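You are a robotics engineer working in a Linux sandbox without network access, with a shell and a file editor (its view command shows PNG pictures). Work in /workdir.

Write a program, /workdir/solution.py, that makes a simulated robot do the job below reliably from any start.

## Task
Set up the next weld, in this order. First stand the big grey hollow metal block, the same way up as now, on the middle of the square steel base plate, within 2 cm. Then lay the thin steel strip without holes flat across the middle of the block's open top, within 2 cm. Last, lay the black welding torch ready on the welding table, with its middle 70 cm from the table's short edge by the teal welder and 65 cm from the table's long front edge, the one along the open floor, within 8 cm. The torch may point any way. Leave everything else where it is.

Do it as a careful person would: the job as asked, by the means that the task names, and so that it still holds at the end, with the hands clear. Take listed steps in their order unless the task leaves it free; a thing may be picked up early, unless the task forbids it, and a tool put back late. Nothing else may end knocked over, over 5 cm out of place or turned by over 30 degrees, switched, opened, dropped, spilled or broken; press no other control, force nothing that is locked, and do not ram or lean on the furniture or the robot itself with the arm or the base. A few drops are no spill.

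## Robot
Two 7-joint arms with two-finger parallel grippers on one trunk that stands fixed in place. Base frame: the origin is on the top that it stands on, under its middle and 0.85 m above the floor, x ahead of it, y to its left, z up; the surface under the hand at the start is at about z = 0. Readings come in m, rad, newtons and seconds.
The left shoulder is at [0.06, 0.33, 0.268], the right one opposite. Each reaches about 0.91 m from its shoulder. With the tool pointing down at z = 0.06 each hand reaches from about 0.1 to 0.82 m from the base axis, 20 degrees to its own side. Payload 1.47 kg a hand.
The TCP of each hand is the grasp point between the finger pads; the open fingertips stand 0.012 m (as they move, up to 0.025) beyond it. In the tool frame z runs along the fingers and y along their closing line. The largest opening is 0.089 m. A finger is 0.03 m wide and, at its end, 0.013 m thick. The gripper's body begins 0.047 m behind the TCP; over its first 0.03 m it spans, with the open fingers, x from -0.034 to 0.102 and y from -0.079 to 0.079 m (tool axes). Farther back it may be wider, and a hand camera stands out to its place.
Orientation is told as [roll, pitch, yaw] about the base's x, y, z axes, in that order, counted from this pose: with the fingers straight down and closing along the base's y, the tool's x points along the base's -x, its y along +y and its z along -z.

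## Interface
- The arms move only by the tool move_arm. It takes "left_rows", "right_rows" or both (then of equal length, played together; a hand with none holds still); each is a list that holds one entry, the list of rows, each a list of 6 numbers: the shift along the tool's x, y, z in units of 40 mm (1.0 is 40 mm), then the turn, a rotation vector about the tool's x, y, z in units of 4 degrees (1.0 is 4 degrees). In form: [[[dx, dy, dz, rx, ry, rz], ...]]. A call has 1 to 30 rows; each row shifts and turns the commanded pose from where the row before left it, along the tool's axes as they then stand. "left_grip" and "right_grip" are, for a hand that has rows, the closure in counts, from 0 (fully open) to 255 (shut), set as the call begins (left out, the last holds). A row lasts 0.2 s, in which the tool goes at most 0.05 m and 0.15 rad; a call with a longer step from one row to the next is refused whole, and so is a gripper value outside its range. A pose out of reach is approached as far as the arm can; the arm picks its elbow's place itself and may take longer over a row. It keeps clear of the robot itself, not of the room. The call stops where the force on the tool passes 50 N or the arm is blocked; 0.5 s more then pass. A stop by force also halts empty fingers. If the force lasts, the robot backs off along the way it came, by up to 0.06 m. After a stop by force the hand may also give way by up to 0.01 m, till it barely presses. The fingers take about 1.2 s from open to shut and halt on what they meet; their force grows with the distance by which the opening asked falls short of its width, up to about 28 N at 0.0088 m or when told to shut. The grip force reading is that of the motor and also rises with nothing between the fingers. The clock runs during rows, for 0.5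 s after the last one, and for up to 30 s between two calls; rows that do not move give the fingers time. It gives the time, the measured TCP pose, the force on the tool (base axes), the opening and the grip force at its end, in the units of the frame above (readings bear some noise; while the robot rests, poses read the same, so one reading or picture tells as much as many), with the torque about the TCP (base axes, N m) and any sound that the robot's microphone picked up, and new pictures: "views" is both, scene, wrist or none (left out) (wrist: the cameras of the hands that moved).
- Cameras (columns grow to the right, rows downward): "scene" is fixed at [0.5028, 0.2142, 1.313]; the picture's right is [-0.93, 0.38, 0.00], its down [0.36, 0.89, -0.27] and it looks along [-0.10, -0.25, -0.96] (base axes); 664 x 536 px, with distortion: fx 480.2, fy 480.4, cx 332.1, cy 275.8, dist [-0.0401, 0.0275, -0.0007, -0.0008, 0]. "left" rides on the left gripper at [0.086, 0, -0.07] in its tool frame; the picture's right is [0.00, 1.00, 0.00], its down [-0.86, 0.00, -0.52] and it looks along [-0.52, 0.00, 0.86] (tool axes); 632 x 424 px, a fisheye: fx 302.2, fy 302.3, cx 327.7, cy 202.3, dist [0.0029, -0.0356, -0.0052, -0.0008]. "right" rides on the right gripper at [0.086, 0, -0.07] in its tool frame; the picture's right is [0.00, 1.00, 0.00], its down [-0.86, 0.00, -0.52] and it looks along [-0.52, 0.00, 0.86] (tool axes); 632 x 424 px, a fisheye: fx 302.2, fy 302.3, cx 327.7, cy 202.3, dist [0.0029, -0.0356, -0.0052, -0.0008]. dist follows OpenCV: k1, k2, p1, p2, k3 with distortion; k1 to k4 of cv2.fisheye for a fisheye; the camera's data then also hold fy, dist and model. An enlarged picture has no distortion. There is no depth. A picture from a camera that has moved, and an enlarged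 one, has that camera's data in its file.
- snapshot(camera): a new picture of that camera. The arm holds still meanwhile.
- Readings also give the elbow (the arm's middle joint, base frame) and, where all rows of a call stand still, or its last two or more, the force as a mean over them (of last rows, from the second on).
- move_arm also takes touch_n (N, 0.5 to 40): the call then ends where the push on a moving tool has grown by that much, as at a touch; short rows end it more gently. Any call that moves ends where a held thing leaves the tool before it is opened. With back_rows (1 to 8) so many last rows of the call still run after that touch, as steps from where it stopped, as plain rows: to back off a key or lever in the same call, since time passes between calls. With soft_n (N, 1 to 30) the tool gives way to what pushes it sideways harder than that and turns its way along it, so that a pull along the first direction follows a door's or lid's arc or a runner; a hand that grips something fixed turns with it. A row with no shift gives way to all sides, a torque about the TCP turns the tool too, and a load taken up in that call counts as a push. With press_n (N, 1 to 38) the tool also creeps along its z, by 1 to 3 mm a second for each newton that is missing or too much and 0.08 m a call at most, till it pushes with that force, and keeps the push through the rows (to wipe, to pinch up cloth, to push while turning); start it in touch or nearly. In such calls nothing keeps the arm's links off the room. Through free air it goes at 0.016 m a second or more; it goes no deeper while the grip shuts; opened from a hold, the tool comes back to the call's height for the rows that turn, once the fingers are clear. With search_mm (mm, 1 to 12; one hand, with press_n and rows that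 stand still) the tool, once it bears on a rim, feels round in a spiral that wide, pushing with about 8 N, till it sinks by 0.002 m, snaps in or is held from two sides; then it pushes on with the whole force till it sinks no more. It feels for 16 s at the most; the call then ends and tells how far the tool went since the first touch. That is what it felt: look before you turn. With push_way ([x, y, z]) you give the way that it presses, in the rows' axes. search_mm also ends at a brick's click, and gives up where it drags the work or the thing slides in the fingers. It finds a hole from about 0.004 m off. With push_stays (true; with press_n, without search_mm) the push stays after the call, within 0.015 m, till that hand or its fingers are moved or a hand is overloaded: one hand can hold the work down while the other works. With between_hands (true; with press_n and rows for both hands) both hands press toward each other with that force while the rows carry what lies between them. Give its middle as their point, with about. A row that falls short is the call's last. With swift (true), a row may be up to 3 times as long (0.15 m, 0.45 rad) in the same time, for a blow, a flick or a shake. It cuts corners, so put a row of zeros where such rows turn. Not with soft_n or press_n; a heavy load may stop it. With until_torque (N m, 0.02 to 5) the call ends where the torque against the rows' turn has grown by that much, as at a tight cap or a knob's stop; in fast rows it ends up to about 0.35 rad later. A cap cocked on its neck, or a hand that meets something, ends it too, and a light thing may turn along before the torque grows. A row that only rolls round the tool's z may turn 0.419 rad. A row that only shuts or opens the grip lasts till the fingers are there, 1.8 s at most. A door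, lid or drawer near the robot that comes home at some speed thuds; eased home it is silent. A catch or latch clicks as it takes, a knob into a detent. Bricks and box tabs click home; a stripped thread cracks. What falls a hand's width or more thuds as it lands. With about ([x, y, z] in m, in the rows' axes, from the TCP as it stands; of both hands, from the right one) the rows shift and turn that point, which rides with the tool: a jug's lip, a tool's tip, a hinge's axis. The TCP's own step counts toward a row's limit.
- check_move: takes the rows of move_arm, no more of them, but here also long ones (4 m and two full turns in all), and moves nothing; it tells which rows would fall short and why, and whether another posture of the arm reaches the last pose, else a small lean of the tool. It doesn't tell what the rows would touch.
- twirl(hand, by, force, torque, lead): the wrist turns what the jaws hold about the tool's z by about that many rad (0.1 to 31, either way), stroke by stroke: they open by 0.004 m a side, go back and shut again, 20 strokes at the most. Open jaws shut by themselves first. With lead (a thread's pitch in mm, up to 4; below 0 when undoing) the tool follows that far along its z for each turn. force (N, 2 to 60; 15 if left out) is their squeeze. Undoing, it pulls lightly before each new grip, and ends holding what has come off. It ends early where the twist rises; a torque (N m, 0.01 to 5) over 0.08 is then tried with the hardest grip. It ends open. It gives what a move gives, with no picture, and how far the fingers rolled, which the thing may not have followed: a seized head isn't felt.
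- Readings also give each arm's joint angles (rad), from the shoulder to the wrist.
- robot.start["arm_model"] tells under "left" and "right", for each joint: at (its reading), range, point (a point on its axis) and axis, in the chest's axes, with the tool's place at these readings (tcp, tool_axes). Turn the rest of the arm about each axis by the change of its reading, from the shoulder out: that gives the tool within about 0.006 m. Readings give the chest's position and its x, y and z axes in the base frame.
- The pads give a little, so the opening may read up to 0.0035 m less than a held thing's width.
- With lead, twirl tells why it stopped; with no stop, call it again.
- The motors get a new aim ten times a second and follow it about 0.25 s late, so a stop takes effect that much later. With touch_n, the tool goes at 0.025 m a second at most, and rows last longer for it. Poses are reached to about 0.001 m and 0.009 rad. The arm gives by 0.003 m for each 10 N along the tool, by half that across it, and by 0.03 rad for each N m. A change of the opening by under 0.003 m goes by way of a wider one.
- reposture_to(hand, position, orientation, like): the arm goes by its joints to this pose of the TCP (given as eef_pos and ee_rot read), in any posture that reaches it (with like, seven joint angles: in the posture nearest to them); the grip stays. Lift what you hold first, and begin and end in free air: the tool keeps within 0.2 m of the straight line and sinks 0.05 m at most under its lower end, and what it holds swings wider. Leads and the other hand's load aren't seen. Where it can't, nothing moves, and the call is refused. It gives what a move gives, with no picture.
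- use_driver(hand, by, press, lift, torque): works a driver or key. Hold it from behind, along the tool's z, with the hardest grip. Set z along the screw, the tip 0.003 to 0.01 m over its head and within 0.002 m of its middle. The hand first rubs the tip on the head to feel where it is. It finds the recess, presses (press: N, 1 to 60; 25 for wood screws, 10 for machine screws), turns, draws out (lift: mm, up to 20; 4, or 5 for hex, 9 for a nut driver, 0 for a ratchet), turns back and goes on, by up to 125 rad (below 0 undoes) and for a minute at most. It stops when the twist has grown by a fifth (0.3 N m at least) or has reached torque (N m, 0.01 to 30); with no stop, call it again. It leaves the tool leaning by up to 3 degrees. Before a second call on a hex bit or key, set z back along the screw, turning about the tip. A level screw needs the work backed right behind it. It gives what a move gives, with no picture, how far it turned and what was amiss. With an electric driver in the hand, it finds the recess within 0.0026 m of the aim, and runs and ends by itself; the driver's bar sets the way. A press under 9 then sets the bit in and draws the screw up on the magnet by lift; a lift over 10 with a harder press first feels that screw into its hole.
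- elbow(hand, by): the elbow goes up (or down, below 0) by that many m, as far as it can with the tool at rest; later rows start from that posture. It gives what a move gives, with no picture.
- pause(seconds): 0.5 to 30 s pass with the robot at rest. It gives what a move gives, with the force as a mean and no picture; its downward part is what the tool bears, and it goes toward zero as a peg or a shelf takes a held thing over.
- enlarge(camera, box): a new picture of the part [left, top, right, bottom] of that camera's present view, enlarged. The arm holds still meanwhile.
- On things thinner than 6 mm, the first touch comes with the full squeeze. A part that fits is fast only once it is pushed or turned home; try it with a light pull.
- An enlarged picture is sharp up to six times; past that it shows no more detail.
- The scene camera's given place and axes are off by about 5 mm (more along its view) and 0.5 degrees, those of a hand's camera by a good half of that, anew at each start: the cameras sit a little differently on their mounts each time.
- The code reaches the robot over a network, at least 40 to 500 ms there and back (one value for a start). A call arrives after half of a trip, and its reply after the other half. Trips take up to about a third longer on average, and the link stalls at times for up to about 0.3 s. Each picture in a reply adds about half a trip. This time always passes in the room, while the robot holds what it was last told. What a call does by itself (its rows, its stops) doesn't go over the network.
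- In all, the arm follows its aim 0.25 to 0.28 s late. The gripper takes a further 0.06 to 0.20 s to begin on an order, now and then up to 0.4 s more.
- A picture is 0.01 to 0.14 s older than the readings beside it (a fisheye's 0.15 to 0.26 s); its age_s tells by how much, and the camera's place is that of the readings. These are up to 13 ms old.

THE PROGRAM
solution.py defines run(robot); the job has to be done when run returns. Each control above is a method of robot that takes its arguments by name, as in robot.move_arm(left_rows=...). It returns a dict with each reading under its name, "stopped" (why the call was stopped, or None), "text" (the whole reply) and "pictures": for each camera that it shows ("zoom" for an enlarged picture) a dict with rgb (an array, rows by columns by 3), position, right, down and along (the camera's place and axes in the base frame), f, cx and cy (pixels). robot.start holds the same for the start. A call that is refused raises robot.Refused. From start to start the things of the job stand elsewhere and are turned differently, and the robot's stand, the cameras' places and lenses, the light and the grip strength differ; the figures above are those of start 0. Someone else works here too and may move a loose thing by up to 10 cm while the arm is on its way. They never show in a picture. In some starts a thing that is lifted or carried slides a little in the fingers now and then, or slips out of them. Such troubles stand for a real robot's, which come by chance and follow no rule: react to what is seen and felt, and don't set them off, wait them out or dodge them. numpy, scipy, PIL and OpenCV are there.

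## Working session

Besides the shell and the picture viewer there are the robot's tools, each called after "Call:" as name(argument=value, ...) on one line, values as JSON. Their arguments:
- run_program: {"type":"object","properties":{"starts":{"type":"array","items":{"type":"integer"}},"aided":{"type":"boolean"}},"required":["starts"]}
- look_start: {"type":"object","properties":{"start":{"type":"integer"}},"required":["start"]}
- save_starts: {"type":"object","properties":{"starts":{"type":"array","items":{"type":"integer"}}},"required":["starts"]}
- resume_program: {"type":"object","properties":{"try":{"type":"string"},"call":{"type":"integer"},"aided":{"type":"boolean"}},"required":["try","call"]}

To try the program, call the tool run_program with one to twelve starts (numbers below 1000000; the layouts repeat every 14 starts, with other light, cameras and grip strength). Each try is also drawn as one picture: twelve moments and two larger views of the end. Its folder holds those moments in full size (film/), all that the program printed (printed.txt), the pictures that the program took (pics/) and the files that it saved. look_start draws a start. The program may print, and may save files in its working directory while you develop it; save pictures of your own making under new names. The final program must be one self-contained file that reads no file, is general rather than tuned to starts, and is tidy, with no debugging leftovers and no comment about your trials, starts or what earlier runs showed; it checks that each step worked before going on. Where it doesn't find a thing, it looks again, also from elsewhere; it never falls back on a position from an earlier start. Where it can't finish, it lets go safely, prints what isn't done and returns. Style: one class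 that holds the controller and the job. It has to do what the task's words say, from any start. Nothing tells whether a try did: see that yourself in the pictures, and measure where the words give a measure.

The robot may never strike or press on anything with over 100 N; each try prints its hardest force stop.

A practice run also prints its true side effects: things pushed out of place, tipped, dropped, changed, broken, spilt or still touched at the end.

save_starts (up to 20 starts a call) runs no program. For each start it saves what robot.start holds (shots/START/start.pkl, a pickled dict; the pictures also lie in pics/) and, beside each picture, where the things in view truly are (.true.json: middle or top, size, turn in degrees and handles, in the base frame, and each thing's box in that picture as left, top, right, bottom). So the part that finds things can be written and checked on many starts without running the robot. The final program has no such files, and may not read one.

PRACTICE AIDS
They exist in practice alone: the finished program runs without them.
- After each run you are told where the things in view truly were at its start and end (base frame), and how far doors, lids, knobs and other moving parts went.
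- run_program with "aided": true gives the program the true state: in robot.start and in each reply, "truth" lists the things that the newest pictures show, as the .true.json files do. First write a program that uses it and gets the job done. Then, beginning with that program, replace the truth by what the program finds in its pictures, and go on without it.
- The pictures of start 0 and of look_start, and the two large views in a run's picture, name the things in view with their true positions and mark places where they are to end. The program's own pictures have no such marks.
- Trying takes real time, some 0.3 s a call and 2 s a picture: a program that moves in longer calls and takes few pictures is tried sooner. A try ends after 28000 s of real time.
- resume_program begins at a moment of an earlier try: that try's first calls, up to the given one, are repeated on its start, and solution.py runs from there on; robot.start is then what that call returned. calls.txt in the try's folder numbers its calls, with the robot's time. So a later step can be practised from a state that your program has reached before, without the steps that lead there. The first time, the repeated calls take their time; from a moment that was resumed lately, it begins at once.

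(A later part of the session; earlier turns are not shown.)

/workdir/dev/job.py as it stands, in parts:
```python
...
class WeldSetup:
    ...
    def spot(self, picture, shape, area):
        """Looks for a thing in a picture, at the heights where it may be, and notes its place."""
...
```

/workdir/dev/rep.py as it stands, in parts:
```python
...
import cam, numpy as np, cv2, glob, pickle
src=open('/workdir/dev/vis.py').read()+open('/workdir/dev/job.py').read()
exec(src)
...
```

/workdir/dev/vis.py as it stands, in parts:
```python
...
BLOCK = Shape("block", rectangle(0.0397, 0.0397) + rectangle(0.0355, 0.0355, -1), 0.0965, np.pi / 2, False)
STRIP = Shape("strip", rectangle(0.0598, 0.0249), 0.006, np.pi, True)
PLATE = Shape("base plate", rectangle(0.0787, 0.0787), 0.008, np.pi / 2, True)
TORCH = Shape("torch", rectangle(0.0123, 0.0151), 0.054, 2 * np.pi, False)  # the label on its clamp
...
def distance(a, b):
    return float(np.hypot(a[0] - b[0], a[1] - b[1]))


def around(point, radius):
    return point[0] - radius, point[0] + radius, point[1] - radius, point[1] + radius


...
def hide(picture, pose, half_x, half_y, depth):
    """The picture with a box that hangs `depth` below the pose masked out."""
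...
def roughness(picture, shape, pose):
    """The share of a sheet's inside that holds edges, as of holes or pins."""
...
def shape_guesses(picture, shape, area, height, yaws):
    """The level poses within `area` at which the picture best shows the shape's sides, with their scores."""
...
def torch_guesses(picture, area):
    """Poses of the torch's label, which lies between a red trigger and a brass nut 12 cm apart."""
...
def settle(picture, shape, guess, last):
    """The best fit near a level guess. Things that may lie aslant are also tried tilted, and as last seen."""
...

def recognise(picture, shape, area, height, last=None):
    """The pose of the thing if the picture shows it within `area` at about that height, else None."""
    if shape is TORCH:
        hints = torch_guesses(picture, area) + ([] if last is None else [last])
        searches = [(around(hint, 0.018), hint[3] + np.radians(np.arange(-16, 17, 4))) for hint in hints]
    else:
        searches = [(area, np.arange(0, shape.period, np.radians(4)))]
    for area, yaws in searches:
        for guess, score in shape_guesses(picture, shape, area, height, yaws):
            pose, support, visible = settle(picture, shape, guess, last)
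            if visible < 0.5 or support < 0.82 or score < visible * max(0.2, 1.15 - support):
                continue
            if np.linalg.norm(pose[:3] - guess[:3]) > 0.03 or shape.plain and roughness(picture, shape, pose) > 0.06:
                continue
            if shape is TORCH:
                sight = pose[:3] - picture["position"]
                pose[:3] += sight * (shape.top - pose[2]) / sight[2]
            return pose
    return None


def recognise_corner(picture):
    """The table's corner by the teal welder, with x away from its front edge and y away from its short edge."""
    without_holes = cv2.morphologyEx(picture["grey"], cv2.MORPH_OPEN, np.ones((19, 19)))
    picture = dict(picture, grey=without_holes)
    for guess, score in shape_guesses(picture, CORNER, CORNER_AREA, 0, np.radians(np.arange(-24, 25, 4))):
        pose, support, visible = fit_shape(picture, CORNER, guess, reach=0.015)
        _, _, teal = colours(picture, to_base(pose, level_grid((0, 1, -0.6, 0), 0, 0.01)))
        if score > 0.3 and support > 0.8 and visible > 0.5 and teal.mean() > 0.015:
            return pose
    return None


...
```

```bash
cd /workdir; cat dev/job.py
```

```text
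# How a hand takes a thing. point: the TCP in the thing's axes. turn, period: the hand's possible yaws
# from the thing's. closure: the grip on the way in. width, weight: the opening and the load that a good
# hold reads. landing: the change of force that tells that it rests. pace: the options for carrying it;
# the block would topple if it slid down and were dragged on, so any change of force ends its carry.
Grasp = namedtuple("Grasp", "hand point turn period closure width weight landing pace")
GRASPS = {BLOCK.name: Grasp("left", (0, 0, -0.032), 0, np.pi / 2, 0, 0.080, 8.5, 7, {"step": 0.02, "touch_n": 3}),
          STRIP.name: Grasp("left", (0, 0, 0.017), 0, np.pi, 65, 0.050, 2.3, 3, {"step": 0.04}),
          TORCH.name: Grasp("right", (0, -0.043, -0.020), np.pi / 2, np.pi, 60, 0.037, 14, 12, {"step": 0.02})}

TORCH_GOAL = (0.65, 0.70, 0)  # from the table's front edge and from its short edge
TORCH_MIDDLE = (0.035, -0.065, 0)  # from its label, along and across the barrel
TORCH_TIP = (0.27, -0.045, 0)

SIDE = {"left": 1, "right": -1}
SHOULDER = {"left": np.array([0.06, 0.33]), "right": np.array([0.06, -0.33])}
WORK_AREA = {"left": (0.05, 0.8, -0.25, 0.7), "right": (0.1, 0.85, -0.7, 0.25)}
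INNER_REACH = 0.22  # nearer to its shoulder a hand cannot point straight down
TRAVEL_HEIGHT = 0.18
LOOK_HEIGHT = 0.13  # of the TCP over a thing's top
HOVER_HEIGHT = 0.045
CLEARANCE = 0.022  # under what is carried
ATTEMPTS = 12
STILL = [0.0] * 6  # a row that gives the arm, the fingers or a push time to settle


def viewpoints(*places):
    return [level((x, y), 0.32, np.radians(yaw)) for x, y, yaw in places]


LOOKOUTS = {"left": viewpoints((0.38, 0.08, 90), (0.38, 0.33, 90), (0.32, -0.05, 90), (0.50, 0.12, 180),
                               (0.50, 0.40, 180), (0.55, 0.22, 90), (0.34, 0.52, 120), (0.32, 0.22, 180)),
            "right": viewpoints((0.48, -0.24, -100), (0.48, -0.02, -100), (0.48, -0.38, -180),
                                (0.48, -0.12, -180), (0.36, -0.40, -100))}
CORNER_LOOKOUTS = viewpoints((0.24, -0.62, -155), (0.26, -0.60, -120), (0.30, -0.62, -170),
                             (0.22, -0.62, -135), (0.28, -0.55, -110), (0.36, -0.48, -100))
PARKED = {"left": viewpoints((0.34, 0.50, 120))[0], "right": CORNER_LOOKOUTS[0]}


def tool_axes(pose):
    return axes_of(pose) @ np.diag([-1.0, 1.0, -1.0])


def shifted(pose, shift):
    return pose + np.pad(np.asarray(shift, float), (0, 3))


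def relative(pose, point, turn):
    """The pose at `point` in the given pose's axes, turned about its z."""
    yaw, pitch, roll = Rotation.from_matrix(axes_of(pose) @ axes_of(level((0, 0), 0, turn))).as_euler("ZYX")
    return np.array([*to_base(pose, point), nearest_turn(yaw, 2 * np.pi, pose[3] + turn), pitch, roll])


def heading(start, end):
    return float(np.arctan2(end[1] - start[1], end[0] - start[0]))


def direction(angle):
    return np.array([np.cos(angle), np.sin(angle), 0.0])


def easy_yaw(hand, point):
    """A yaw at which the wrist's last joint is far from its limits."""
    return heading(SHOULDER[hand], point) + np.radians(120 if hand == "left" else -150)


def grasp_pose(shape, pose, yaw=None):
    """The hand's pose on a thing, with its yaw as near as may be to the given or an easy one."""
    grasp = GRASPS[shape.name]
    wish = easy_yaw(grasp.hand, pose) if yaw is None else yaw
    return relative(pose, grasp.point, nearest_turn(pose[3] + grasp.turn, grasp.period, wish) - pose[3])


class WeldSetup:
    """Drives the two arms through the three steps of the job."""

    def __init__(self, robot):
        self.robot = robot
        self.state = dict(robot.start)
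        self.aim = {hand: self.measured(hand, 0.0) for hand in SIDE}
        self.mount = {hand: np.zeros(6) for hand in SIDE}
        self.held = {hand: None for hand in SIDE}
        self.places = {}

    # Motion

    def measured(self, hand, near_yaw):
        roll, pitch, yaw = self.state[f"{hand}_ee_rot"]
        return np.array([*self.state[f"{hand}_eef_pos"], nearest_turn(yaw, 2 * np.pi, near_yaw), pitch, roll])

    def opening(self, hand):
        return self.state[f"{hand}_gripper_width"]

    def send(self, hand, rows, **options):
        self.state.update(self.robot.move_arm(**{f"{hand}_rows": [rows]}, **options))
        return not self.state["stopped"]

    def grip(self, hand, closure):
        self.send(hand, [STILL], **{f"{hand}_grip": closure})

    def move(self, hand, goal, step=0.04, **options):
        """Moves a hand in a straight line; tells whether it got there without being stopped."""
        start = self.aim[hand]
        count = int(max(np.linalg.norm(goal[:3] - start[:3]) / step, np.linalg.norm(goal[3:] - start[3:]) / 0.11)) + 1
        poses = np.linspace(start, goal, count + 1)
        rows = [[*(tool_axes(a).T @ (b - a)[:3] / 0.04),
                 *(Rotation.from_matrix(tool_axes(a).T @ tool_axes(b)).as_rotvec() / np.radians(4))]
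                for a, b in zip(poses, poses[1:])]
        rows = np.array([STILL] * 4 * ("press_n" in options) + rows + [STILL] * 2 * (not options)).tolist()
        unstopped = all(self.send(hand, rows[first:first + 30], **options) for first in range(0, len(rows), 30))
        reached = self.measured(hand, (start[3] + goal[3]) / 2)
        arrived = unstopped and np.linalg.norm(reached[:3] - goal[:3]) < 0.015
        # Rows count from the commanded pose, which the reading only scatters around.
        self.aim[hand] = (goal + reached) / 2 if arrived else reached
        return arrived

    def touch(self, hand, goal, force):
        """Moves slowly toward the goal; tells whether the hand met something on the way."""
        return not self.move(hand, goal, 0.004, touch_n=force)

    def rise(self, hand, height):
        if self.aim[hand][2] < height - 0.005:
            self.move(hand, shifted(self.aim[hand], UP * (height - self.aim[hand][2])), 0.025)

    def cross(self, hand, goal, step=0.04, **options):
        """Moves a hand to the goal, round its own shoulder where that is in the way."""
        line = np.linspace(self.aim[hand], goal, 21)
        radii = [distance(pose, SHOULDER[hand]) for pose in line]
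        nearest = int(np.argmin(radii))
        if 0 < nearest < 20 and radii[nearest] < INNER_REACH:
            detour = shifted(line[nearest], (INNER_REACH + 0.04 - radii[nearest])
                             * direction(heading(SHOULDER[hand], line[nearest])))
            if not self.move(hand, detour, step, **options):
                return False
        return self.move(hand, goal, step, **options)

    def travel(self, hand, goal):
        """Takes an empty hand to the goal, over everything on the table."""
        if distance(self.aim[hand], goal) > 0.02 or abs(self.aim[hand][3] - goal[3]) > 0.3:
            self.rise(hand, TRAVEL_HEIGHT)
            if goal[2] < TRAVEL_HEIGHT and not self.cross(hand, shifted(goal, UP * (TRAVEL_HEIGHT - goal[2]))):
                return False
        return self.cross(hand, goal)

    def straighten(self, hand, goal):
        """Takes a hand to a pose high up, with the elbow in line between shoulder and hand."""
        self.rise(hand, 0.24)
        way = heading(SHOULDER[hand], goal)
        posture = [-SIDE[hand] * way, -0.5, 0.0, 2.2, 0.0, 1.4, SIDE[hand] * (goal[3] - way) - np.pi]
        try:
            self.state.update(self.robot.reposture_to(
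                hand=hand, position=goal[:3].tolist(), like=[float(angle) for angle in posture],
                orientation=[0.0, 0.0, float(nearest_turn(goal[3], 2 * np.pi, 0))]))
            self.aim[hand] = self.measured(hand, goal[3])
        except self.robot.Refused:
            self.travel(hand, goal)

    # Seeing

    def look(self, hand):
        raw = self.robot.snapshot(camera=hand)["pictures"][hand]
        return remount(prepare(raw, self.opening(hand)), self.mount[hand])

    def spot(self, picture, shape, area):
        """Looks for a thing in a picture, at the heights where it may be, and notes its place."""
        last, block, strip = (self.places.get(thing.name) for thing in (shape, BLOCK, STRIP))
        searches = []
        if shape is STRIP and last is not None:
            searches.append((picture, around(block, 0.05), block[2] + STRIP.top))
        if shape in (STRIP, PLATE) and block is not None:
            picture = hide(picture, block, 0.044, 0.044, BLOCK.top)
        if shape in (BLOCK, PLATE) and strip is not None and strip[2] > shape.top:
            picture = hide(picture, strip, 0.063, 0.028, STRIP.top)
        if last is not None and 0.004 < last[2] - shape.top < 0.05:
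            searches.append((picture, around(last, 0.05), last[2]))
        for picture, area, height in searches + [(picture, area, shape.top)]:
            pose = recognise(picture, shape, area, height, last)
            if pose is not None:
                self.places[shape.name] = pose
                return pose
        return None

    def overlook(self, hand, shape):
        """The pose from which a hand sees a thing from close above."""
        pose = self.places[shape.name]
        pose = level(pose, pose[2], pose[3])
        view = grasp_pose(BLOCK if shape is PLATE else shape, pose)
        view[2] = max(pose[2] + LOOK_HEIGHT, TRAVEL_HEIGHT)
        shortfall = max(0.0, INNER_REACH + 0.01 - distance(view, SHOULDER[hand]))
        return shifted(view, shortfall * direction(heading(SHOULDER[hand], view)))

    def inspect(self, hand, shape):
        """Measures a thing from close above its last known place, following it if it has moved."""
        turn = 0.0
        for _ in range(5):
            expected, view = self.places[shape.name], self.overlook(hand, shape)
            self.travel(hand, view + (0, 0, 0, np.copysign(turn, easy_yaw(hand, view) - view[3]), 0, 0))
            pose = self.spot(self.look(hand), shape, around(expected, 0.13))
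            if pose is None and not turn:
                turn = np.pi / 2
            elif pose is None or distance(pose, expected) < 0.03:
                return pose
        return None

    def find(self, hand, shape):
        """Finds a thing where it was last seen or else from one lookout after another."""
        pose = self.inspect(hand, shape) if shape.name in self.places else None
        for lookout in LOOKOUTS[hand]:
            if pose is None:
                self.travel(hand, lookout)
                if self.spot(self.look(hand), shape, WORK_AREA[hand]) is not None:
                    pose = self.inspect(hand, shape)
        if pose is None:
            raise RuntimeError(f"the {shape.name} is nowhere to be seen")
        return pose

    def calibrate(self, hand, shape):
        """Learns how a hand's camera sits on its mount, from three views of a thing on the table."""
        for _ in range(4):
            pose = self.find(hand, shape)
            view = self.overlook(hand, shape)
            sightings = []
            for goal in (view, view + (0, 0, 0, np.pi / 2, 0, 0), level(view, shape.top + 0.06, view[3])):
                self.travel(hand, goal)
                picture = self.look(hand)
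                seen = self.spot(picture, shape, around(pose, 0.025))
                if seen is None:
                    break
                seen[3] = nearest_turn(seen[3], shape.period, pose[3])
                sightings.append((picture, seen))
            else:
                mount, error = fit_mount(shape, sightings)
                if error < 1.5:
                    self.mount[hand] = mount
                    return

    def find_torch_goal(self):
        """Measures the torch's goal from the table's edges, from two lookouts that agree."""
        goals = []
        for lookout in CORNER_LOOKOUTS:
            self.travel("right", lookout)
            corner = recognise_corner(self.look("right"))
            if corner is not None:
                goal = to_base(corner, TORCH_GOAL)
                for other in goals:
                    if distance(goal, other) < 0.025:
                        return (goal + other) / 2
                goals.append(goal)
        raise RuntimeError("the table's edges are not to be made out")

    # Handling

    def holds(self, shape):
        grasp = GRASPS[shape.name]
        return abs(self.opening(grasp.hand) - grasp.width) < 0.006

    def let_go(self, shape):
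        grasp = GRASPS[shape.name]
        self.grip(grasp.hand, grasp.closure)
        self.held[grasp.hand] = None
        self.rise(grasp.hand, max(TRAVEL_HEIGHT, self.aim[grasp.hand][2] + 0.05))

    def home_in(self, shape):
        """Brings the open hand right over a thing; gives its pose as last seen from there, or None."""
        grasp = GRASPS[shape.name]
        self.grip(grasp.hand, grasp.closure)
        for _ in range(4):
            expected = self.places[shape.name]
            goal = grasp_pose(shape, expected)
            if not self.travel(grasp.hand, relative(goal, UP * (HOVER_HEIGHT - grasp.point[2]), 0)):
                return None
            pose = self.spot(self.look(grasp.hand), shape, around(expected, 0.02))
            if pose is None:
                return None
            if distance(pose, expected) < 0.002 and abs(nearest_turn(pose[3] - expected[3], shape.period, 0)) < 0.03:
                return pose
        return None

    def pick(self, shape):
        """Takes a thing where it was last seen; tells whether the hand has it."""
        grasp, pose = GRASPS[shape.name], self.home_in(shape)
        if pose is None:
            return False
        hand, goal = grasp.hand, grasp_pose(shape, pose, self.aim[grasp.hand][3])
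        if shape is STRIP:
            # The fingertips feel for what the strip lies on, then back off, as they reach farther when they shut.
            touched = self.touch(hand, relative(goal, -0.007 * UP, 0), 3)
            blocked = self.aim[hand][2] > goal[2] + 0.001
            if not blocked:
                self.move(hand, relative(self.aim[hand], 0.003 * UP, 0) if touched else goal)
        else:
            blocked = self.touch(hand, goal, 5)
        if not blocked:
            self.grip(hand, 255)
            if self.holds(shape):
                self.held[hand] = shape
                return True
        self.let_go(shape)
        return False

    def carry(self, shape, goal):
        """Takes a thing that hangs in the hand to the goal; tells whether it got there."""
        grasp = GRASPS[shape.name]
        hangs = self.holds(shape) and self.state[f"{grasp.hand}_contact_force"][2] < -grasp.weight / 4
        return hangs and self.cross(grasp.hand, goal, **grasp.pace)

    def lower(self, shape, lowest):
        """Lowers a held thing, with the TCP down to `lowest` at most; tells whether it came to rest in the hand."""
        grasp = GRASPS[shape.name]
        goal = shifted(self.aim[grasp.hand], UP * (lowest - self.aim[grasp.hand][2]))
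        return self.holds(shape) and self.touch(grasp.hand, goal, grasp.landing) and self.holds(shape)

    def transfer(self, shape, target, by_way_of=None):
        """Picks a thing up and sets it down at the target pose; tells whether it arrived there in the hand."""
        if not self.pick(shape):
            return False
        hand = GRASPS[shape.name].hand
        source, turn = self.aim[hand], target[3] - self.places[shape.name][3]
        goal = grasp_pose(shape, target, nearest_turn(source[3] + turn, shape.period, easy_yaw(hand, target)))
        height = max(goal[2], source[2]) + CLEARANCE
        way = [level(point, height, goal[3]) for point in (by_way_of, goal) if point is not None]
        placed = (self.move(hand, level(source, height, source[3]), 0.02)
                  and all(self.carry(shape, pose) for pose in way) and self.lower(shape, goal[2] - 0.012))
        if placed:
            self.places[shape.name] = target.copy()
        else:
            if shape is STRIP and self.holds(shape):
                self.rise(hand, height)
                self.carry(shape, level(source, height, source[3]))
            self.note_below(shape)
            self.lower(shape, 0.0)
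        self.let_go(shape)
        return placed

    def note_below(self, shape):
        """Expects a thing on the table under the hand that held it."""
        grasp = GRASPS[shape.name]
        last, now = self.places[shape.name], self.aim[grasp.hand]
        self.places[shape.name] = level(last[:3] + now[:3] - grasp_pose(shape, last)[:3], shape.top, last[3])

    def drag_strip(self, obstacle, room):
        """Pulls the strip, with shut fingers on its top, till it lies `room` from an obstacle."""
        strip = self.places[STRIP.name]
        way = heading(obstacle, strip)
        yaw = nearest_turn(way + np.pi / 2, np.pi, easy_yaw("left", strip))
        spot = strip[:3] + np.clip(0.075 - distance(strip, obstacle), -0.004, 0.008) * direction(way) + 0.006 * UP
        contact = relative(np.array([*spot, yaw, 0, np.radians(28) * np.sin(yaw - way)]), fingertip(0) * UP, 0)
        if self.travel("left", relative(contact, 0.2 * UP, 0)) and self.move("left", relative(contact, 0.06 * UP, 0)):
            seen = self.spot(self.look("left"), STRIP, around(strip, 0.13))
            if seen is not None and distance(seen, strip) < 0.008:
                self.grip("left", 255)
                touched = self.touch("left", relative(contact, -0.012 * UP, 0), 3)
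                if touched and self.aim["left"][2] < contact[2] + 0.008:
                    pull = (room - distance(strip, obstacle)) * direction(way)
                    self.move("left", shifted(self.aim["left"], pull), 0.008, press_n=10,
                              push_way=(tool_axes(contact).T @ -UP).tolist())
                    self.places[STRIP.name] = level(strip[:3] + pull, STRIP.top, strip[3])
        self.move("left", relative(self.aim["left"], 0.06 * UP, 0))
        self.straighten("left", LOOKOUTS["left"][0])
        self.grip("left", 0)

    def strip_obstacle(self):
        """What keeps the hand from coming straight down on the strip, and the room it needs from that."""
        strip, block = self.places[STRIP.name], self.places[BLOCK.name]
        if distance(strip, SHOULDER["left"]) < INNER_REACH:
            return SHOULDER["left"], INNER_REACH + 0.06
        if distance(strip, (0, 0)) < 0.14:
            return (0, 0), 0.2
        hand = grasp_pose(STRIP, strip)
        # The gripper's body has to clear the block, and its fingers the plate.
        for shape, (back, ahead, aside) in ((BLOCK, (0.07, 0.135, 0.09)), (PLATE, (0.065, 0.065, 0.05))):
            half = shape.sides[0][0]
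            points = to_base(self.places[shape.name], level_grid(around((0, 0), half), 0, half / 8.01).reshape(-1, 3))
            x, y, _ = ((points - hand[:3]) @ tool_axes(level(hand, 0, hand[3]))).T
            if strip[2] < block[2] - 0.03 and np.any((-back < x) & (x < ahead) & (np.abs(y) < aside)):
                return block, max(0.19, distance(strip, block) + 0.05)
        return None

    # The job

    def stand_block(self):
        placed = False
        for _ in range(ATTEMPTS):
            block, plate = self.find("left", BLOCK), self.find("left", PLATE)
            if placed and distance(block, plate) < 0.008 and not block[4:].any():
                return
            placed = self.transfer(BLOCK, level(plate, PLATE.top + BLOCK.top, plate[3]))
        raise RuntimeError("the block does not get onto the middle of the plate")

    def lay_strip(self):
        placed = False
        for _ in range(ATTEMPTS):
            strip = self.find("left", STRIP)
            if distance(strip, self.places[BLOCK.name]) < 0.2:
                self.inspect("left", BLOCK)
            block, obstacle = self.places[BLOCK.name], self.strip_obstacle()
            on_top = strip[2] > block[2] - 0.03
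            # Brought in sideways, the strip cannot tip into the hollow if it slips.
            side = nearest_turn(block[3], BLOCK.period, -np.pi / 2)
            beside, yaw = block[:3] + 0.2 * direction(side), side + np.pi / 2
            if obstacle:
                self.drag_strip(*obstacle)
            elif distance(block, self.places[PLATE.name]) > 0.014:
                if on_top:
                    self.transfer(STRIP, level(beside, STRIP.top, yaw))
                else:
                    self.stand_block()
                placed = False
            elif placed and on_top and distance(strip, block) < 0.01 and np.hypot(*strip[4:]) < 0.14:
                return
            else:
                placed = self.transfer(STRIP, level(block, block[2] + STRIP.top, yaw), None if on_top else beside)
        raise RuntimeError("the strip does not get onto the middle of the block")

    def lay_torch(self):
        self.travel("left", PARKED["left"])
        goal = self.find_torch_goal()
        self.calibrate("right", TORCH)
        placed = False
        for _ in range(ATTEMPTS):
            torch = self.find("right", TORCH)
            if placed and distance(to_base(torch, TORCH_MIDDLE), goal) < 0.025:
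                return
            targets = [relative(level(goal, TORCH.top, torch[3] + turn), np.negative(TORCH_MIDDLE), 0)
                       for turn in np.radians([0, 15, -15, 30, -30, 45])]
            rooms = [min(0.12, distance(to_base(target, TORCH_TIP), self.places[BLOCK.name])) for target in targets]
            placed = self.transfer(TORCH, targets[int(np.argmax(rooms))])
        raise RuntimeError("the torch does not get to its place")

    def withdraw(self):
        """Sets down whatever is still held and takes both hands away."""
        for hand, shape in self.held.items():
            if shape:
                self.lower(shape, 0.0)
                self.let_go(shape)
            self.travel(hand, PARKED[hand])

    def run(self):
        steps = [("stand the block on the base plate", self.stand_block),
                 ("lay the strip across the block", self.lay_strip),
                 ("lay the torch ready", self.lay_torch)]
        try:
            self.straighten("right", PARKED["right"])
            self.straighten("left", LOOKOUTS["left"][0])
            self.calibrate("left", BLOCK)
            while steps:
                steps[0][1]()
                print(f"Done: {steps.pop(0)[0]}.")
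        except Exception as trouble:
            print(f"Not done: {'; '.join(name for name, _ in steps)} ({trouble}).")
        self.withdraw()


def run(robot):
    WeldSetup(robot).run()
```

```bash
cd /workdir; cat dev/redo.py dev/base.py dev/tail.py dev/extra_drop.py dev/show.py dev/summ.py dev/ev.py dev/build.sh; ls runs; nproc
```

```text
"""Re-runs every logged look with the present code and lists changes and errors."""
import sys; sys.path.insert(0,'/workdir/dev')
from rep import *
from multiprocessing import Pool
cv2.setNumThreads(1)
def one(L):
    s=SH[L['shape']]; t=L['truth'].get(NAMES[s.name]); r=redo(L)
    def err(r):
        if r is None: return None
        c=to_base(r,{'block':(0,0,-0.048),'strip':(0,0,-0.003),'base plate':(0,0,-0.004),'torch':(0.0307,-0.0907,-0.027)}[s.name])
        return round(float(np.linalg.norm(c-t['centre'])*1000))
    return L['file'][5:].split('/')[0],L['shot'],s.name,err(L['result']),err(r),t['centre'],t['tilt']
if __name__=='__main__':
    only=sys.argv[1]
    Ls=[L for d in sys.argv[2:] for L in looks(d) if only=='all' or L['shape'] in only]
    with Pool() as P: R=P.map(one,Ls,4)
    print(len(R),'looks')
    for r in R:
        if (r[3] is None)!=(r[4] is None) or (r[4] or 0)>18: print(*r)
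import numpy as np, cv2, pickle, time
from scipy.spatial.transform import Rotation as Rot
np.set_printoptions(precision=4,suppress=True,linewidth=200)
R0=np.diag([-1.,1,-1])
def ori(yaw=0,pitch=0,roll=0): return Rot.from_euler('xyz',[roll,pitch,yaw]).as_matrix()@R0
class B:
    def __init__(s,robot):
        s.r=robot; s.s=dict(robot.start); s.n=0
    def pose(s,h):
        return np.array(s.s[h+'_eef_pos']),Rot.from_euler('xyz',s.s[h+'_ee_rot']).as_matrix()@R0
    def rows(s,h,p1,R1,step=0.04,turn=0.12,n=None):
        p0,Ra=s.pose(h); p1=np.array(p1,float)
        rv=Rot.from_matrix(Ra.T@R1).as_rotvec()
        n=n or max(1,int(np.ceil(max(np.linalg.norm(p1-p0)/step,np.linalg.norm(rv)/turn))))
        out=[]
        for i in range(n):
            R=Ra@Rot.from_rotvec(rv*i/n).as_matrix()
            out.append([*(R.T@(p1-p0)/n/0.04),*(np.degrees(rv)/n/4)])
        return [[float(v) for v in r] for r in out]
    def go(s,h,p,R,step=0.04,grip=None,views=None,still=0,**kw):
        rows=s.rows(h,p,R,step)+[[0.]*6]*still
        while rows:
            a={h+'_rows':[rows[:30]]}; rows=rows[30:]
            if grip is not None: a[h+'_grip']=grip
            if views and not rows: a['views']=views
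            r=s.r.move_arm(**a,**kw); s.s.update(r)
            if r['stopped']: break
        s.log(h,p); return r
    def log(s,h,p=None):
        r=s.s
        print(f"t={r['t']:.1f}",h,'want',None if p is None else np.array(p),'at',r[h+'_eef_pos'],r[h+'_ee_rot'],'F',r[h+'_contact_force'],'T',r[h+'_torque'],'w',r[h+'_gripper_width'],r[h+'_grasp_force'],'q',r[h+'_joint angles'],r['stopped'])
    def save(s,name,r):
        pickle.dump({'r':r,'state':{k:v for k,v in s.s.items() if k!='pictures'}},open(name+'.pkl','wb'))
    def truth(s,name):
        for t in s.s['truth']['things'] if isinstance(s.s['truth'],dict) else s.s['truth']:
            if t['name']==name: return t


# ---- development logging
import time as _time, pickle as _pickle
_plain_run = run
def run(robot):
    np.set_printoptions(precision=4, suppress=True, linewidth=200)
    out = open('log.txt', 'w'); T = {}; n = [0]; shots = [0]; looks = []
    NAMES = {'block': 'hollow metal block', 'strip': 'steel test strip', 'base plate': 'steel base plate', 'torch': 'welding torch'}
    def log(*a): print(*a, file=out, flush=True)
    def short(t): return (t['centre'], t['yaw'], t['tilt'])
    def note(r):
        for t in r.get('truth') or []:
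            if t['name'] in NAMES.values():
                if t['name'] not in T or short(T[t['name']]) != short(t): log('      TRUTH', t['name'], *short(t))
                T[t['name']] = t
    class P:
        start = robot.start; Refused = robot.Refused
        def __getattr__(s, name):
            def f(**k):
                n[0] += 1
                try: r = getattr(robot, name)(**k)
                except robot.Refused as e: log(n[0], name, 'REFUSED', e); raise
                if name in ('move_arm', 'reposture_to'):
                    h = k.get('hand') or ('left' if 'left_rows' in k else 'right')
                    o = {a: b for a, b in k.items() if 'rows' not in a and a not in ('like', 'position', 'orientation', 'push_way', 'hand')}
                    log(n[0], f"t={r['t']:.1f}", h[0], len(k.get(h + '_rows', [[]])[0]), o or '', r[h + '_eef_pos'], np.degrees(r[h + '_ee_rot']).round(1), 'F', r.get(h + '_mean force', r[h + '_contact_force']), 'T', r[h + '_torque'], 'w', r[h + '_gripper_width'], 'q', np.round(r[h + '_joint angles'], 1), (r['stopped'] or '').split(';')[0].replace('stopped in ','').replace(' (left hand)','').replace(' (right hand)','').replace('the force on the tool changed by as much as was asked','TOUCH'), *[l for l in r['text'].split('\n') if 'sound' in l.lower() or 'heard' in l.lower()])
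                else: shots[0] += 1
                note(r); return r
            return f
    note(robot.start)
    W = WeldSetup; before = [None]
    def wrap(name, show=None):
        g = getattr(W, name)
        def f(self, *a, **k):
            if not show: log('>>', name, *[getattr(x, 'name', x) for x in a])
            before[0] = {n: p.copy() for n, p in self.places.items()}
            t0 = _time.process_time(); r = g(self, *a, **k)
            if show: show(self, a, r, _time.process_time() - t0)
            return r
        setattr(W, name, f)
    def spot(self, a, r, dt):
        t = T.get(NAMES[a[1].name]); e = ''
        if r is not None and t:
            c = to_base(r, (0.0307, -0.0907, 0)) if a[1] is TORCH else r
            e = ('err', ((c[:2] - t['centre'][:2]) * 1000).round(1))
        h = 'right' if a[1] is TORCH else 'left'
        looks.append(dict(shot=shots[0], shape=a[1].name, area=a[2], mount=self.mount[h].copy(), opening=self.opening(h), places=before[0], result=r, truth=dict(T)))
        _pickle.dump(looks, open('looks.pkl', 'wb'))
        log(f'   spot#{shots[0]}', a[1].name, None if r is None else np.r_[r[:3], np.degrees(r[3:]).round(1)], *e, f'{dt:.1f}s')
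    wrap('spot', spot)
    wrap('calibrate', lambda self, a, r, dt: log('   mount', self.mount[a[0]] * 1000))
    wrap('find_torch_goal', lambda self, a, r, dt: log('   goal', r))
    for name in ('find', 'pick', 'lower', 'drag_strip'): wrap(name)
    G = globals()
    for name in ('fit_mount', 'recognise_corner'):
        def mk(g, name):
            def f(*a):
                r = g(*a); log('  ', name, r); return r
            return f
        G[name] = mk(G[name], name)
    _plain_run(P())


# ---- forced mishaps (development)
import os as _os
_rng = np.random.default_rng(int.from_bytes(_os.urandom(4), 'little'))
_todo = {'block': 1, 'strip': 1}
_carry = WeldSetup.carry
def _mishap(self, shape, goal):
    if shape is BLOCK and _todo['block']:
        _todo['block'] -= 1
        d = _rng.uniform(0.03, 0.13); a = self.aim['left']; print('FORCED block at', round(d, 3))
        p = shifted(goal, d * direction(heading(goal, a)))
        if _rng.random() < 0.4:
            return _carry(self, shape, shifted(goal, -0.05 * UP))
        if _carry(self, shape, p): self.grip('left', 0)
        return False
    if shape is STRIP and _todo['strip'] and distance(goal, self.places['block']) < 0.01:
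        _todo['strip'] -= 1
        d = _rng.uniform(0.025, 0.115); print('FORCED strip at', round(d, 3))
        if _carry(self, shape, shifted(goal, d * direction(heading(goal, self.aim['left'])))):
            self.move('left', goal, left_grip=0)
        return False
    return _carry(self, shape, goal)
WeldSetup.carry = _mishap
"""show.py run:shot ... draws logged looks with their result."""
import sys; sys.path.insert(0,'/workdir/dev')
from rep import *
ims=[]
for a in sys.argv[1:]:
    d,n=a.split(':'); L=[L for L in looks('runs/'+d) if L['shot']==int(n)][0]; p=pic(L); s=SH[L['shape']]
    im=(255*(p['rgb'][...,::-1]/255)**0.7).astype(np.uint8).copy(); im[p['clear']<1]//=2
    r2=redo(L); print(a,L['result'],r2)
    for r,col in ((L['result'],(0,0,255)),(r2,(0,255,0))):
        if r is not None:
            hx,hy=np.max(s.sides,0)[:2]; c=np.array([(hx,hy,0),(-hx,hy,0),(-hx,-hy,0),(hx,-hy,0),(hx,hy,0)])
            pts=np.vstack([np.linspace(u,v,10) for u,v in zip(c,c[1:])])
            cv2.polylines(im,[project(p,to_base(r,pts)).round().astype(np.int32)],False,col,1)
    cv2.putText(im,a,(5,20),0,.7,(0,255,255),2); ims.append(im)
while len(ims)%2: ims.append(ims[0]*0)
cv2.imwrite('/workdir/v/a.png',np.vstack([np.hstack(ims[i:i+2]) for i in range(0,len(ims),2)]))
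"""Summarises dev runs: disturbances, failed looks, repeats, final errors."""
import sys,re,glob,numpy as np
for d in sys.argv[1:]:
    L=open(d+'/log.txt').read().split('\n'); T={}; T0={}
    nn=sum('spot#' in l and ' None' in l for l in L); picks=[l.split()[2] for l in L if l.startswith('>> pick')]
    for l in L:
        m=re.match(r'\s+TRUTH (.*?) \[(.*?)\] (\S+) (\S+)',l)
        if m: T[m[1]]=np.array(eval(m[2])+(float(m[3]),float(m[4]))); T0.setdefault(m[1],T[m[1]])
    b,s,t,p=(T.get(k) for k in ('hollow metal block','steel test strip','welding torch','steel base plate'))
    goal=T0['hollow metal block'][:2]+(0.15,-0.10)
    last=[l for l in L if re.match(r'\d+ t=',l)][-1].split()
    f=lambda a,b:round(float(np.hypot(*(a[:2]-b[:2]))*1000))
    print(d.split('/')[-1],last[0],last[1],'blk',f(b,p),b[2],b[4],'strip',f(s,b),s[2],s[4],'torch',f(t,goal),t[4],'plate moved',f(p,T0['steel base plate']),'None',nn,'picks',''.join(x[0] for x in picks),'drags',sum(l.startswith('>> drag') for l in L),open(d+'/printed.txt').read().count('Done:'))
"""Compact event trail of dev runs."""
import sys,re
for d in sys.argv[1:]:
    out=[]; T={}; cur=None
    for l in open(d+'/log.txt'):
        m=re.match(r'\s+TRUTH (.*?) \[(.*?)\] (\S+) (\S+)',l)
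        if m: T[{'hollow metal block':'block','steel test strip':'strip','welding torch':'torch'}.get(m[1],'plate')]=f"({m[2].replace(' ','')} y{float(m[3]):.0f} t{m[4]})"
        elif l.startswith('>> pick'): cur=l.split()[2]; out.append('\n  PICK '+cur+T[cur])
        elif l.startswith('>> drag'): out.append('\n  DRAG'+T['strip'])
        elif l.startswith('>> lower'): out.append('lower' if float(l.split()[-1]) else 'abort')
        elif 'spot#' in l and ' None' in l: out.append('None:'+l.split()[0][4:]+l.split()[1][0:2])
        elif 'spot#' in l and 'err' in l and max(map(abs,map(float,re.findall(r'-?\d+\.\d*',l.split('err')[1].split(']')[0]))))>13: out.append('OFF:'+l.split()[0][4:]+l.split()[1][0:2]+l.split('err')[1].split(']')[0].replace('  ',' ')+']')
        elif 'recognise_corner None' in l: out.append('noCorner')
        elif 'REFUSED' in l: out.append(l.strip()[:100])
        elif re.match(r'\d+ t=',l):
            s=l.split(' q [')[1].split(']',1)[1].strip(); F=re.search(r'F (\[.*?\])',l)[1].replace(' ','')
            if 'TOUCH' in s and re.search(r"touch_n': (8)\}",l): out.append('ALARM'+F)
            elif 'TOUCH' in s and cur=='block' and "touch_n': 3}" in l and not out[-1].startswith('\n  DRAG') and not any('DRAG' in o for o in out): out.append('ALARM'+F)
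            elif 'TOUCH' in s and "touch_n': 5" in l: out.append('BLOCKED'+F)
            elif s and 'TOUCH' not in s: out.append('['+l.split()[0]+' '+s[:70]+']')
    print(d.split('/')[-1],*out)
#!/bin/bash
cd /workdir/dev
if [ "$1" = final ]; then cat vis.py job.py > ../solution.py; else cat vis.py job.py $1 tail.py > ../solution.py; fi
python -c "import ast;ast.parse(open('../solution.py').read())"
002_start0
003_start0
004_start0
005_start0
006_start10
006_start11
006_start4
007_start10
009_start1
009_start12
009_start5
009_start7
009_start8
009_start9
010_start0
010_start10
010_start7
011_start10
011_start7
012_start14
012_start15
012_start16
012_start17
012_start18
012_start19
012_start20
012_start21
012_start22
012_start23
012_start24
012_start25
013_start26
013_start27
013_start28
013_start29
013_start30
013_start31
013_start32
013_start33
2
```

```bash
cd /workdir; python - <<'E'
import re
v=open('dev/vis.py').read()
old=v[v.index('def recognise(picture'):v.index('def recognise_corner')]
new='''def recognise(picture, shape, area, height, last=None):
    """Yields the poses at which the picture shows the thing within `area`, at about that height."""
    if shape is TORCH:
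        hints = torch_guesses(picture, area) + ([] if last is None else [last])
        searches = [(around(hint, 0.018), hint[3] + np.radians(np.arange(-16, 17, 4))) for hint in hints]
    else:
        searches = [(area, np.arange(0, shape.period, np.radians(4)))]
    for area, yaws in searches:
        for guess, score in shape_guesses(picture, shape, area, height, yaws):
            pose, support, visible = settle(picture, shape, guess, last)
            if visible < 0.5 or support < 0.82 or score < visible * max(0.2, 1.15 - support):
                continue
            if np.linalg.norm(pose[:3] - guess[:3]) > 0.03 or shape.plain and roughness(picture, shape, pose) > 0.06:
                continue
            if shape is TORCH:
                sight = pose[:3] - picture["position"]
                pose[:3] += sight * (shape.top - pose[2]) / sight[2]
            yield pose


def can_rest(strip, block):
    """Whether the strip could lie at this pose: flat on the block's rim, or else beside the block."""
    if strip[2] < block[2] - 0.03:
        return distance(strip, block) > 0.055
    return distance(strip, block) < 0.06 and abs(strip[2] - block[2] - STRIP.top) < 0.012 and np.hypot(*strip[4:]) < 0.2


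'''
v=v.replace(old,new); open('dev/vis.py','w').write(v)
j=open('dev/job.py').read()
old=j[j.index('    def spot(self'):j.index('    def overlook')]
new='''    def spot(self, picture, shape, area):
        """Looks for a thing in a picture, at the heights where it may be, and notes its place."""
        last, block, strip = (self.places.get(thing.name) for thing in (shape, BLOCK, STRIP))
        if shape is PLATE:
            picture = hide(picture, block, 0.044, 0.044, BLOCK.top)
        if shape in (BLOCK, PLATE) and strip is not None and strip[2] > shape.top:
            picture = hide(picture, strip, 0.063, 0.028, STRIP.top)
        searches = [(area, shape.top)]
        if last is not None and 0.004 < last[2] - shape.top < 0.05:
            searches.insert(0, (around(last, 0.05), last[2]))
        if last is not None and shape is STRIP:
            searches.insert(0, (around(block, 0.05), block[2] + STRIP.top))
        for area, height in searches:
            for pose in recognise(picture, shape, area, height, last):
                if shape is not STRIP or can_rest(pose, block):
                    self.places[shape.name] = pose
                    return pose
        return None

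'''
j=j.replace(old,new); open('dev/job.py','w').write(j)
E
cat dev/rep.py; dev/build.sh; time python dev/redo.py strip runs/012_start2[34] runs/013_*
```

```text
"""Replays logged looks. usage: rep.py [-v] runs..."""
import sys; sys.path.insert(0,'/workdir/dev')
import cam, numpy as np, cv2, glob, pickle
src=open('/workdir/dev/vis.py').read()+open('/workdir/dev/job.py').read()
exec(src)
np.set_printoptions(precision=4, suppress=True, linewidth=200)
SH={s.name:s for s in (BLOCK,STRIP,PLATE,TORCH)}
NAMES = {'block': 'hollow metal block', 'strip': 'steel test strip', 'base plate': 'steel base plate', 'torch': 'welding torch'}
def looks(d):
    files=[f for f in sorted(glob.glob(d+'/pics/*.png')) if '/000_' not in f]
    for L in pickle.load(open(d+'/looks.pkl','rb')):
        L['file']=files[L['shot']-1]
        yield L
def pic(L): return remount(prepare(cam.load(L['file']),L['opening']),L['mount'])
def redo(L):
    w=WeldSetup.__new__(WeldSetup); w.places={k:v.copy() for k,v in L['places'].items()}
    return w.spot(pic(L),SH[L['shape']],L['area'])
if __name__=='__main__':
    ims=[]
    for d in sys.argv[1:]:
        for L in looks(d):
            if L['result'] is not None: continue
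            s=SH[L['shape']]; t=L['truth'].get(NAMES[s.name]); last=L['places'].get(s.name); p=pic(L)
            print(d[5:],L['shot'],s.name,'truth',t and (t['centre'],t['tilt']),'area',np.round(L['area'],2),'redo',redo(L))
            if last is not None:
                f=fit_shape(p,s,last,True); print('     from last',f.pose,round(f.support,2),round(f.visible,2),round(roughness(p,s,f.pose),2))
            im=p['rgb'][...,::-1].copy(); im=(255*(im/255)**0.7).astype(np.uint8); im[p['clear']<1]//=2
            cv2.putText(im,f"{d[5:]} #{L['shot']}",(5,20),0,.7,(0,255,255),2); ims.append(cv2.resize(im,None,fx=.66,fy=.66,interpolation=cv2.INTER_AREA))
    while len(ims)%4: ims.append(ims[0]*0)
    if ims: cv2.imwrite('/workdir/v/a.png',np.vstack([np.hstack(ims[i:i+4]) for i in range(0,len(ims),4)]))
127 looks
012_start23 34 strip None 2 [0.452, 0.346, 0.009] 170
012_start23 36 strip None 2 [0.452, 0.346, 0.009] 170
012_start23 38 strip None 2 [0.452, 0.346, 0.009] 170
013_start26 27 strip 135 135 [0.544, 0.316, 0.108] 0
real	1m49.195s
user	3m31.458s
sys	0m2.935s
```

```bash
cd /workdir; python dev/show.py 013_start26:27 013_start26:28; grep -n -B6 -A14 'spot#27' runs/013_start26/log.txt | cut -c1-220
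```

```text
013_start26:27 [ 0.5068  0.4066  0.0188  3.0785  0.1134 -0.1286] [ 0.5068  0.4066  0.0188  3.0785  0.1134 -0.1286]
013_start26:28 [ 0.5427  0.316   0.1106 -0.035   0.      0.    ] [ 0.5427  0.316   0.1106 -0.035   0.      0.    ]
152-      TRUTH steel test strip [0.544, 0.316, 0.108] -2.0 0
153->> lower strip 0.0
154-108 t=198.8 l 1 {'left_grip': 65} [0.5428, 0.3409, 0.1494] [  0.1   0.  180. ] F [-0.23, 0.0, -0.12] T [-0.02, 0.01, 0.01] w 0.0669 q [ 0.   0.1 -0.   2.1  0.   0.9 -0. ] 
155-109 t=200.5 l 5  [0.5431, 0.3408, 0.1976] [  0.1   0.  180. ] F [-0.53, -0.11, 0.31] T [-0.03, -0.01, 0.01] w 0.0669 q [ 0.   0.1 -0.   2.   0.   1.  -0. ] 
156->> find left strip
157-110 t=203.1 l 10  [0.5432, 0.3417, 0.1814] [  0.2  -0.1 134.4] F [0.0, 0.21, 0.21] T [-0.01, 0.04, 0.0] w 0.0669 q [-0.   0.1  0.   2.1  0.   1.  -0.8] 
158:   spot#27 strip [  0.5068   0.4066   0.0188 176.4      6.5     -7.4   ] err [-37.2  90.6] 0.6s
159-112 t=206.3 l 9  [0.5063, 0.4057, 0.18] [  0.    0.2 176.1] F [0.3, 0.01, 0.18] T [-0.01, 0.02, 0.01] w 0.0669 q [-0.1 -0.  -0.1  2.2  0.   1.  -0.2] 
160-   spot#28 strip [ 0.5427  0.316   0.1106 -2.      0.      0.    ] err [-1.3  0. ] 4.5s
161-114 t=212.6 l 5  [0.544, 0.318, 0.2421] [ -0.2  -0.1 177.8] F [-0.06, -0.25, 0.34] T [-0.02, 0.03, -0.03] w 0.0669 q [ 0.   0.   0.   2.  -0.   1.2 -0. ] 
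162-   spot#29 strip [ 0.5423  0.316   0.1086 -1.6     0.      0.    ] err [-1.7 -0. ] 0.8s
163-116 t=217.4 l 16  [0.5421, 0.342, 0.2338] [-0.2 -0.1 90.2] F [-0.28, 0.12, -0.12] T [-0.03, -0.03, 0.01] w 0.0669 q [-0.   0.   0.   2.  -0.   1.1 -1.6] 
164-   spot#30 block None 1.9s
165-118 t=223.6 l 17  [0.5418, 0.3401, 0.2333] [ -0.2  -0.1 179.9] F [0.22, 0.0, 0.26] T [0.03, 0.01, -0.02] w 0.0669 q [-0.   0.  -0.   2.  -0.   1.1 -0. ] 
166-   spot#31 block None 2.2s
167->> pick strip
168-120 t=226.8 l 1 {'left_grip': 65} [0.5418, 0.3401, 0.2333] [ -0.2  -0.1 179.8] F [-0.33, 0.07, -0.12] T [0.02, 0.0, 0.01] w 0.0669 q [-0.   0.  -0.   2.  -0.   1.1 -0. ] 
169-121 t=228.2 l 4  [0.5422, 0.3158, 0.1791] [ -0.1   0.  178.6] F [-0.05, 0.02, -0.15] T [0.0, 0.01, 0.03] w 0.0669 q [ 0.   0.1  0.   2.1 -0.   1.   0. ] 
170-122 t=229.5 l 3  [0.5418, 0.3176, 0.1524] [  0.2   0.1 178.2] F [0.24, -0.03, -0.57] T [0.01, 0.02, 0.0] w 0.0669 q [ 0.   0.1  0.   2.1  0.   0.9 -0. ] 
171-   spot#32 strip [ 0.5421  0.3164  0.1094 -1.5     0.      0.    ] err [-1.9  0.4] 0.4s
172-124 t=232.4 l 9 {'touch_n': 3} [0.5407, 0.3154, 0.1207] [  0.2   0.1 178.7] F [-0.2, 0.4, 0.5] T [0.01, -0.02, 0.0] w 0.0669 q [0.  0.2 0.  2.2 0.  0.8 0. ] 
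```

View /workdir/v/a.png

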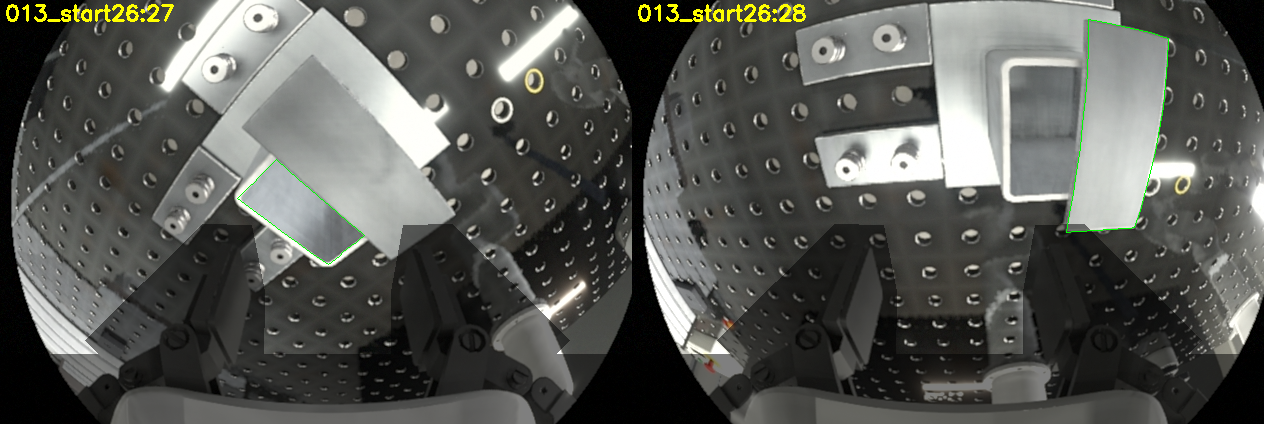

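```bash
cd /workdir; python - <<'E'
v=open('dev/vis.py').read()
old=v[v.index('def can_rest('):v.index('def recognise_corner')]
new='''def strip_can_lie(strip, block, eye):
    """Whether a strip seen from `eye` can be at this pose: flat on the block's rim, or low and not behind the block."""
    if strip[2] < block[2] - 0.03:
        return all(distance(point, block) > 0.04 for point in np.linspace(strip[:3], eye, 40) if point[2] < block[2])
    return distance(strip, block) < 0.06 and abs(strip[2] - block[2] - STRIP.top) < 0.012 and np.hypot(*strip[4:]) < 0.2


'''
v=v.replace(old,new); open('dev/vis.py','w').write(v)
j=open('dev/job.py').read()
j=j.replace('can_rest(pose, block)','strip_can_lie(pose, block, picture["position"])'); open('dev/job.py','w').write(j)
E
dev/build.sh extra_drop.py; time python dev/redo.py strip runs/012_start2[34] runs/013_*
```

```text
127 looks
012_start23 34 strip None 2 [0.452, 0.346, 0.009] 170
012_start23 36 strip None 2 [0.452, 0.346, 0.009] 170
012_start23 38 strip None 2 [0.452, 0.346, 0.009] 170
013_start26 27 strip 135 None [0.544, 0.316, 0.108] 0
real	1m54.946s
user	3m41.952s
sys	0m2.047s
```

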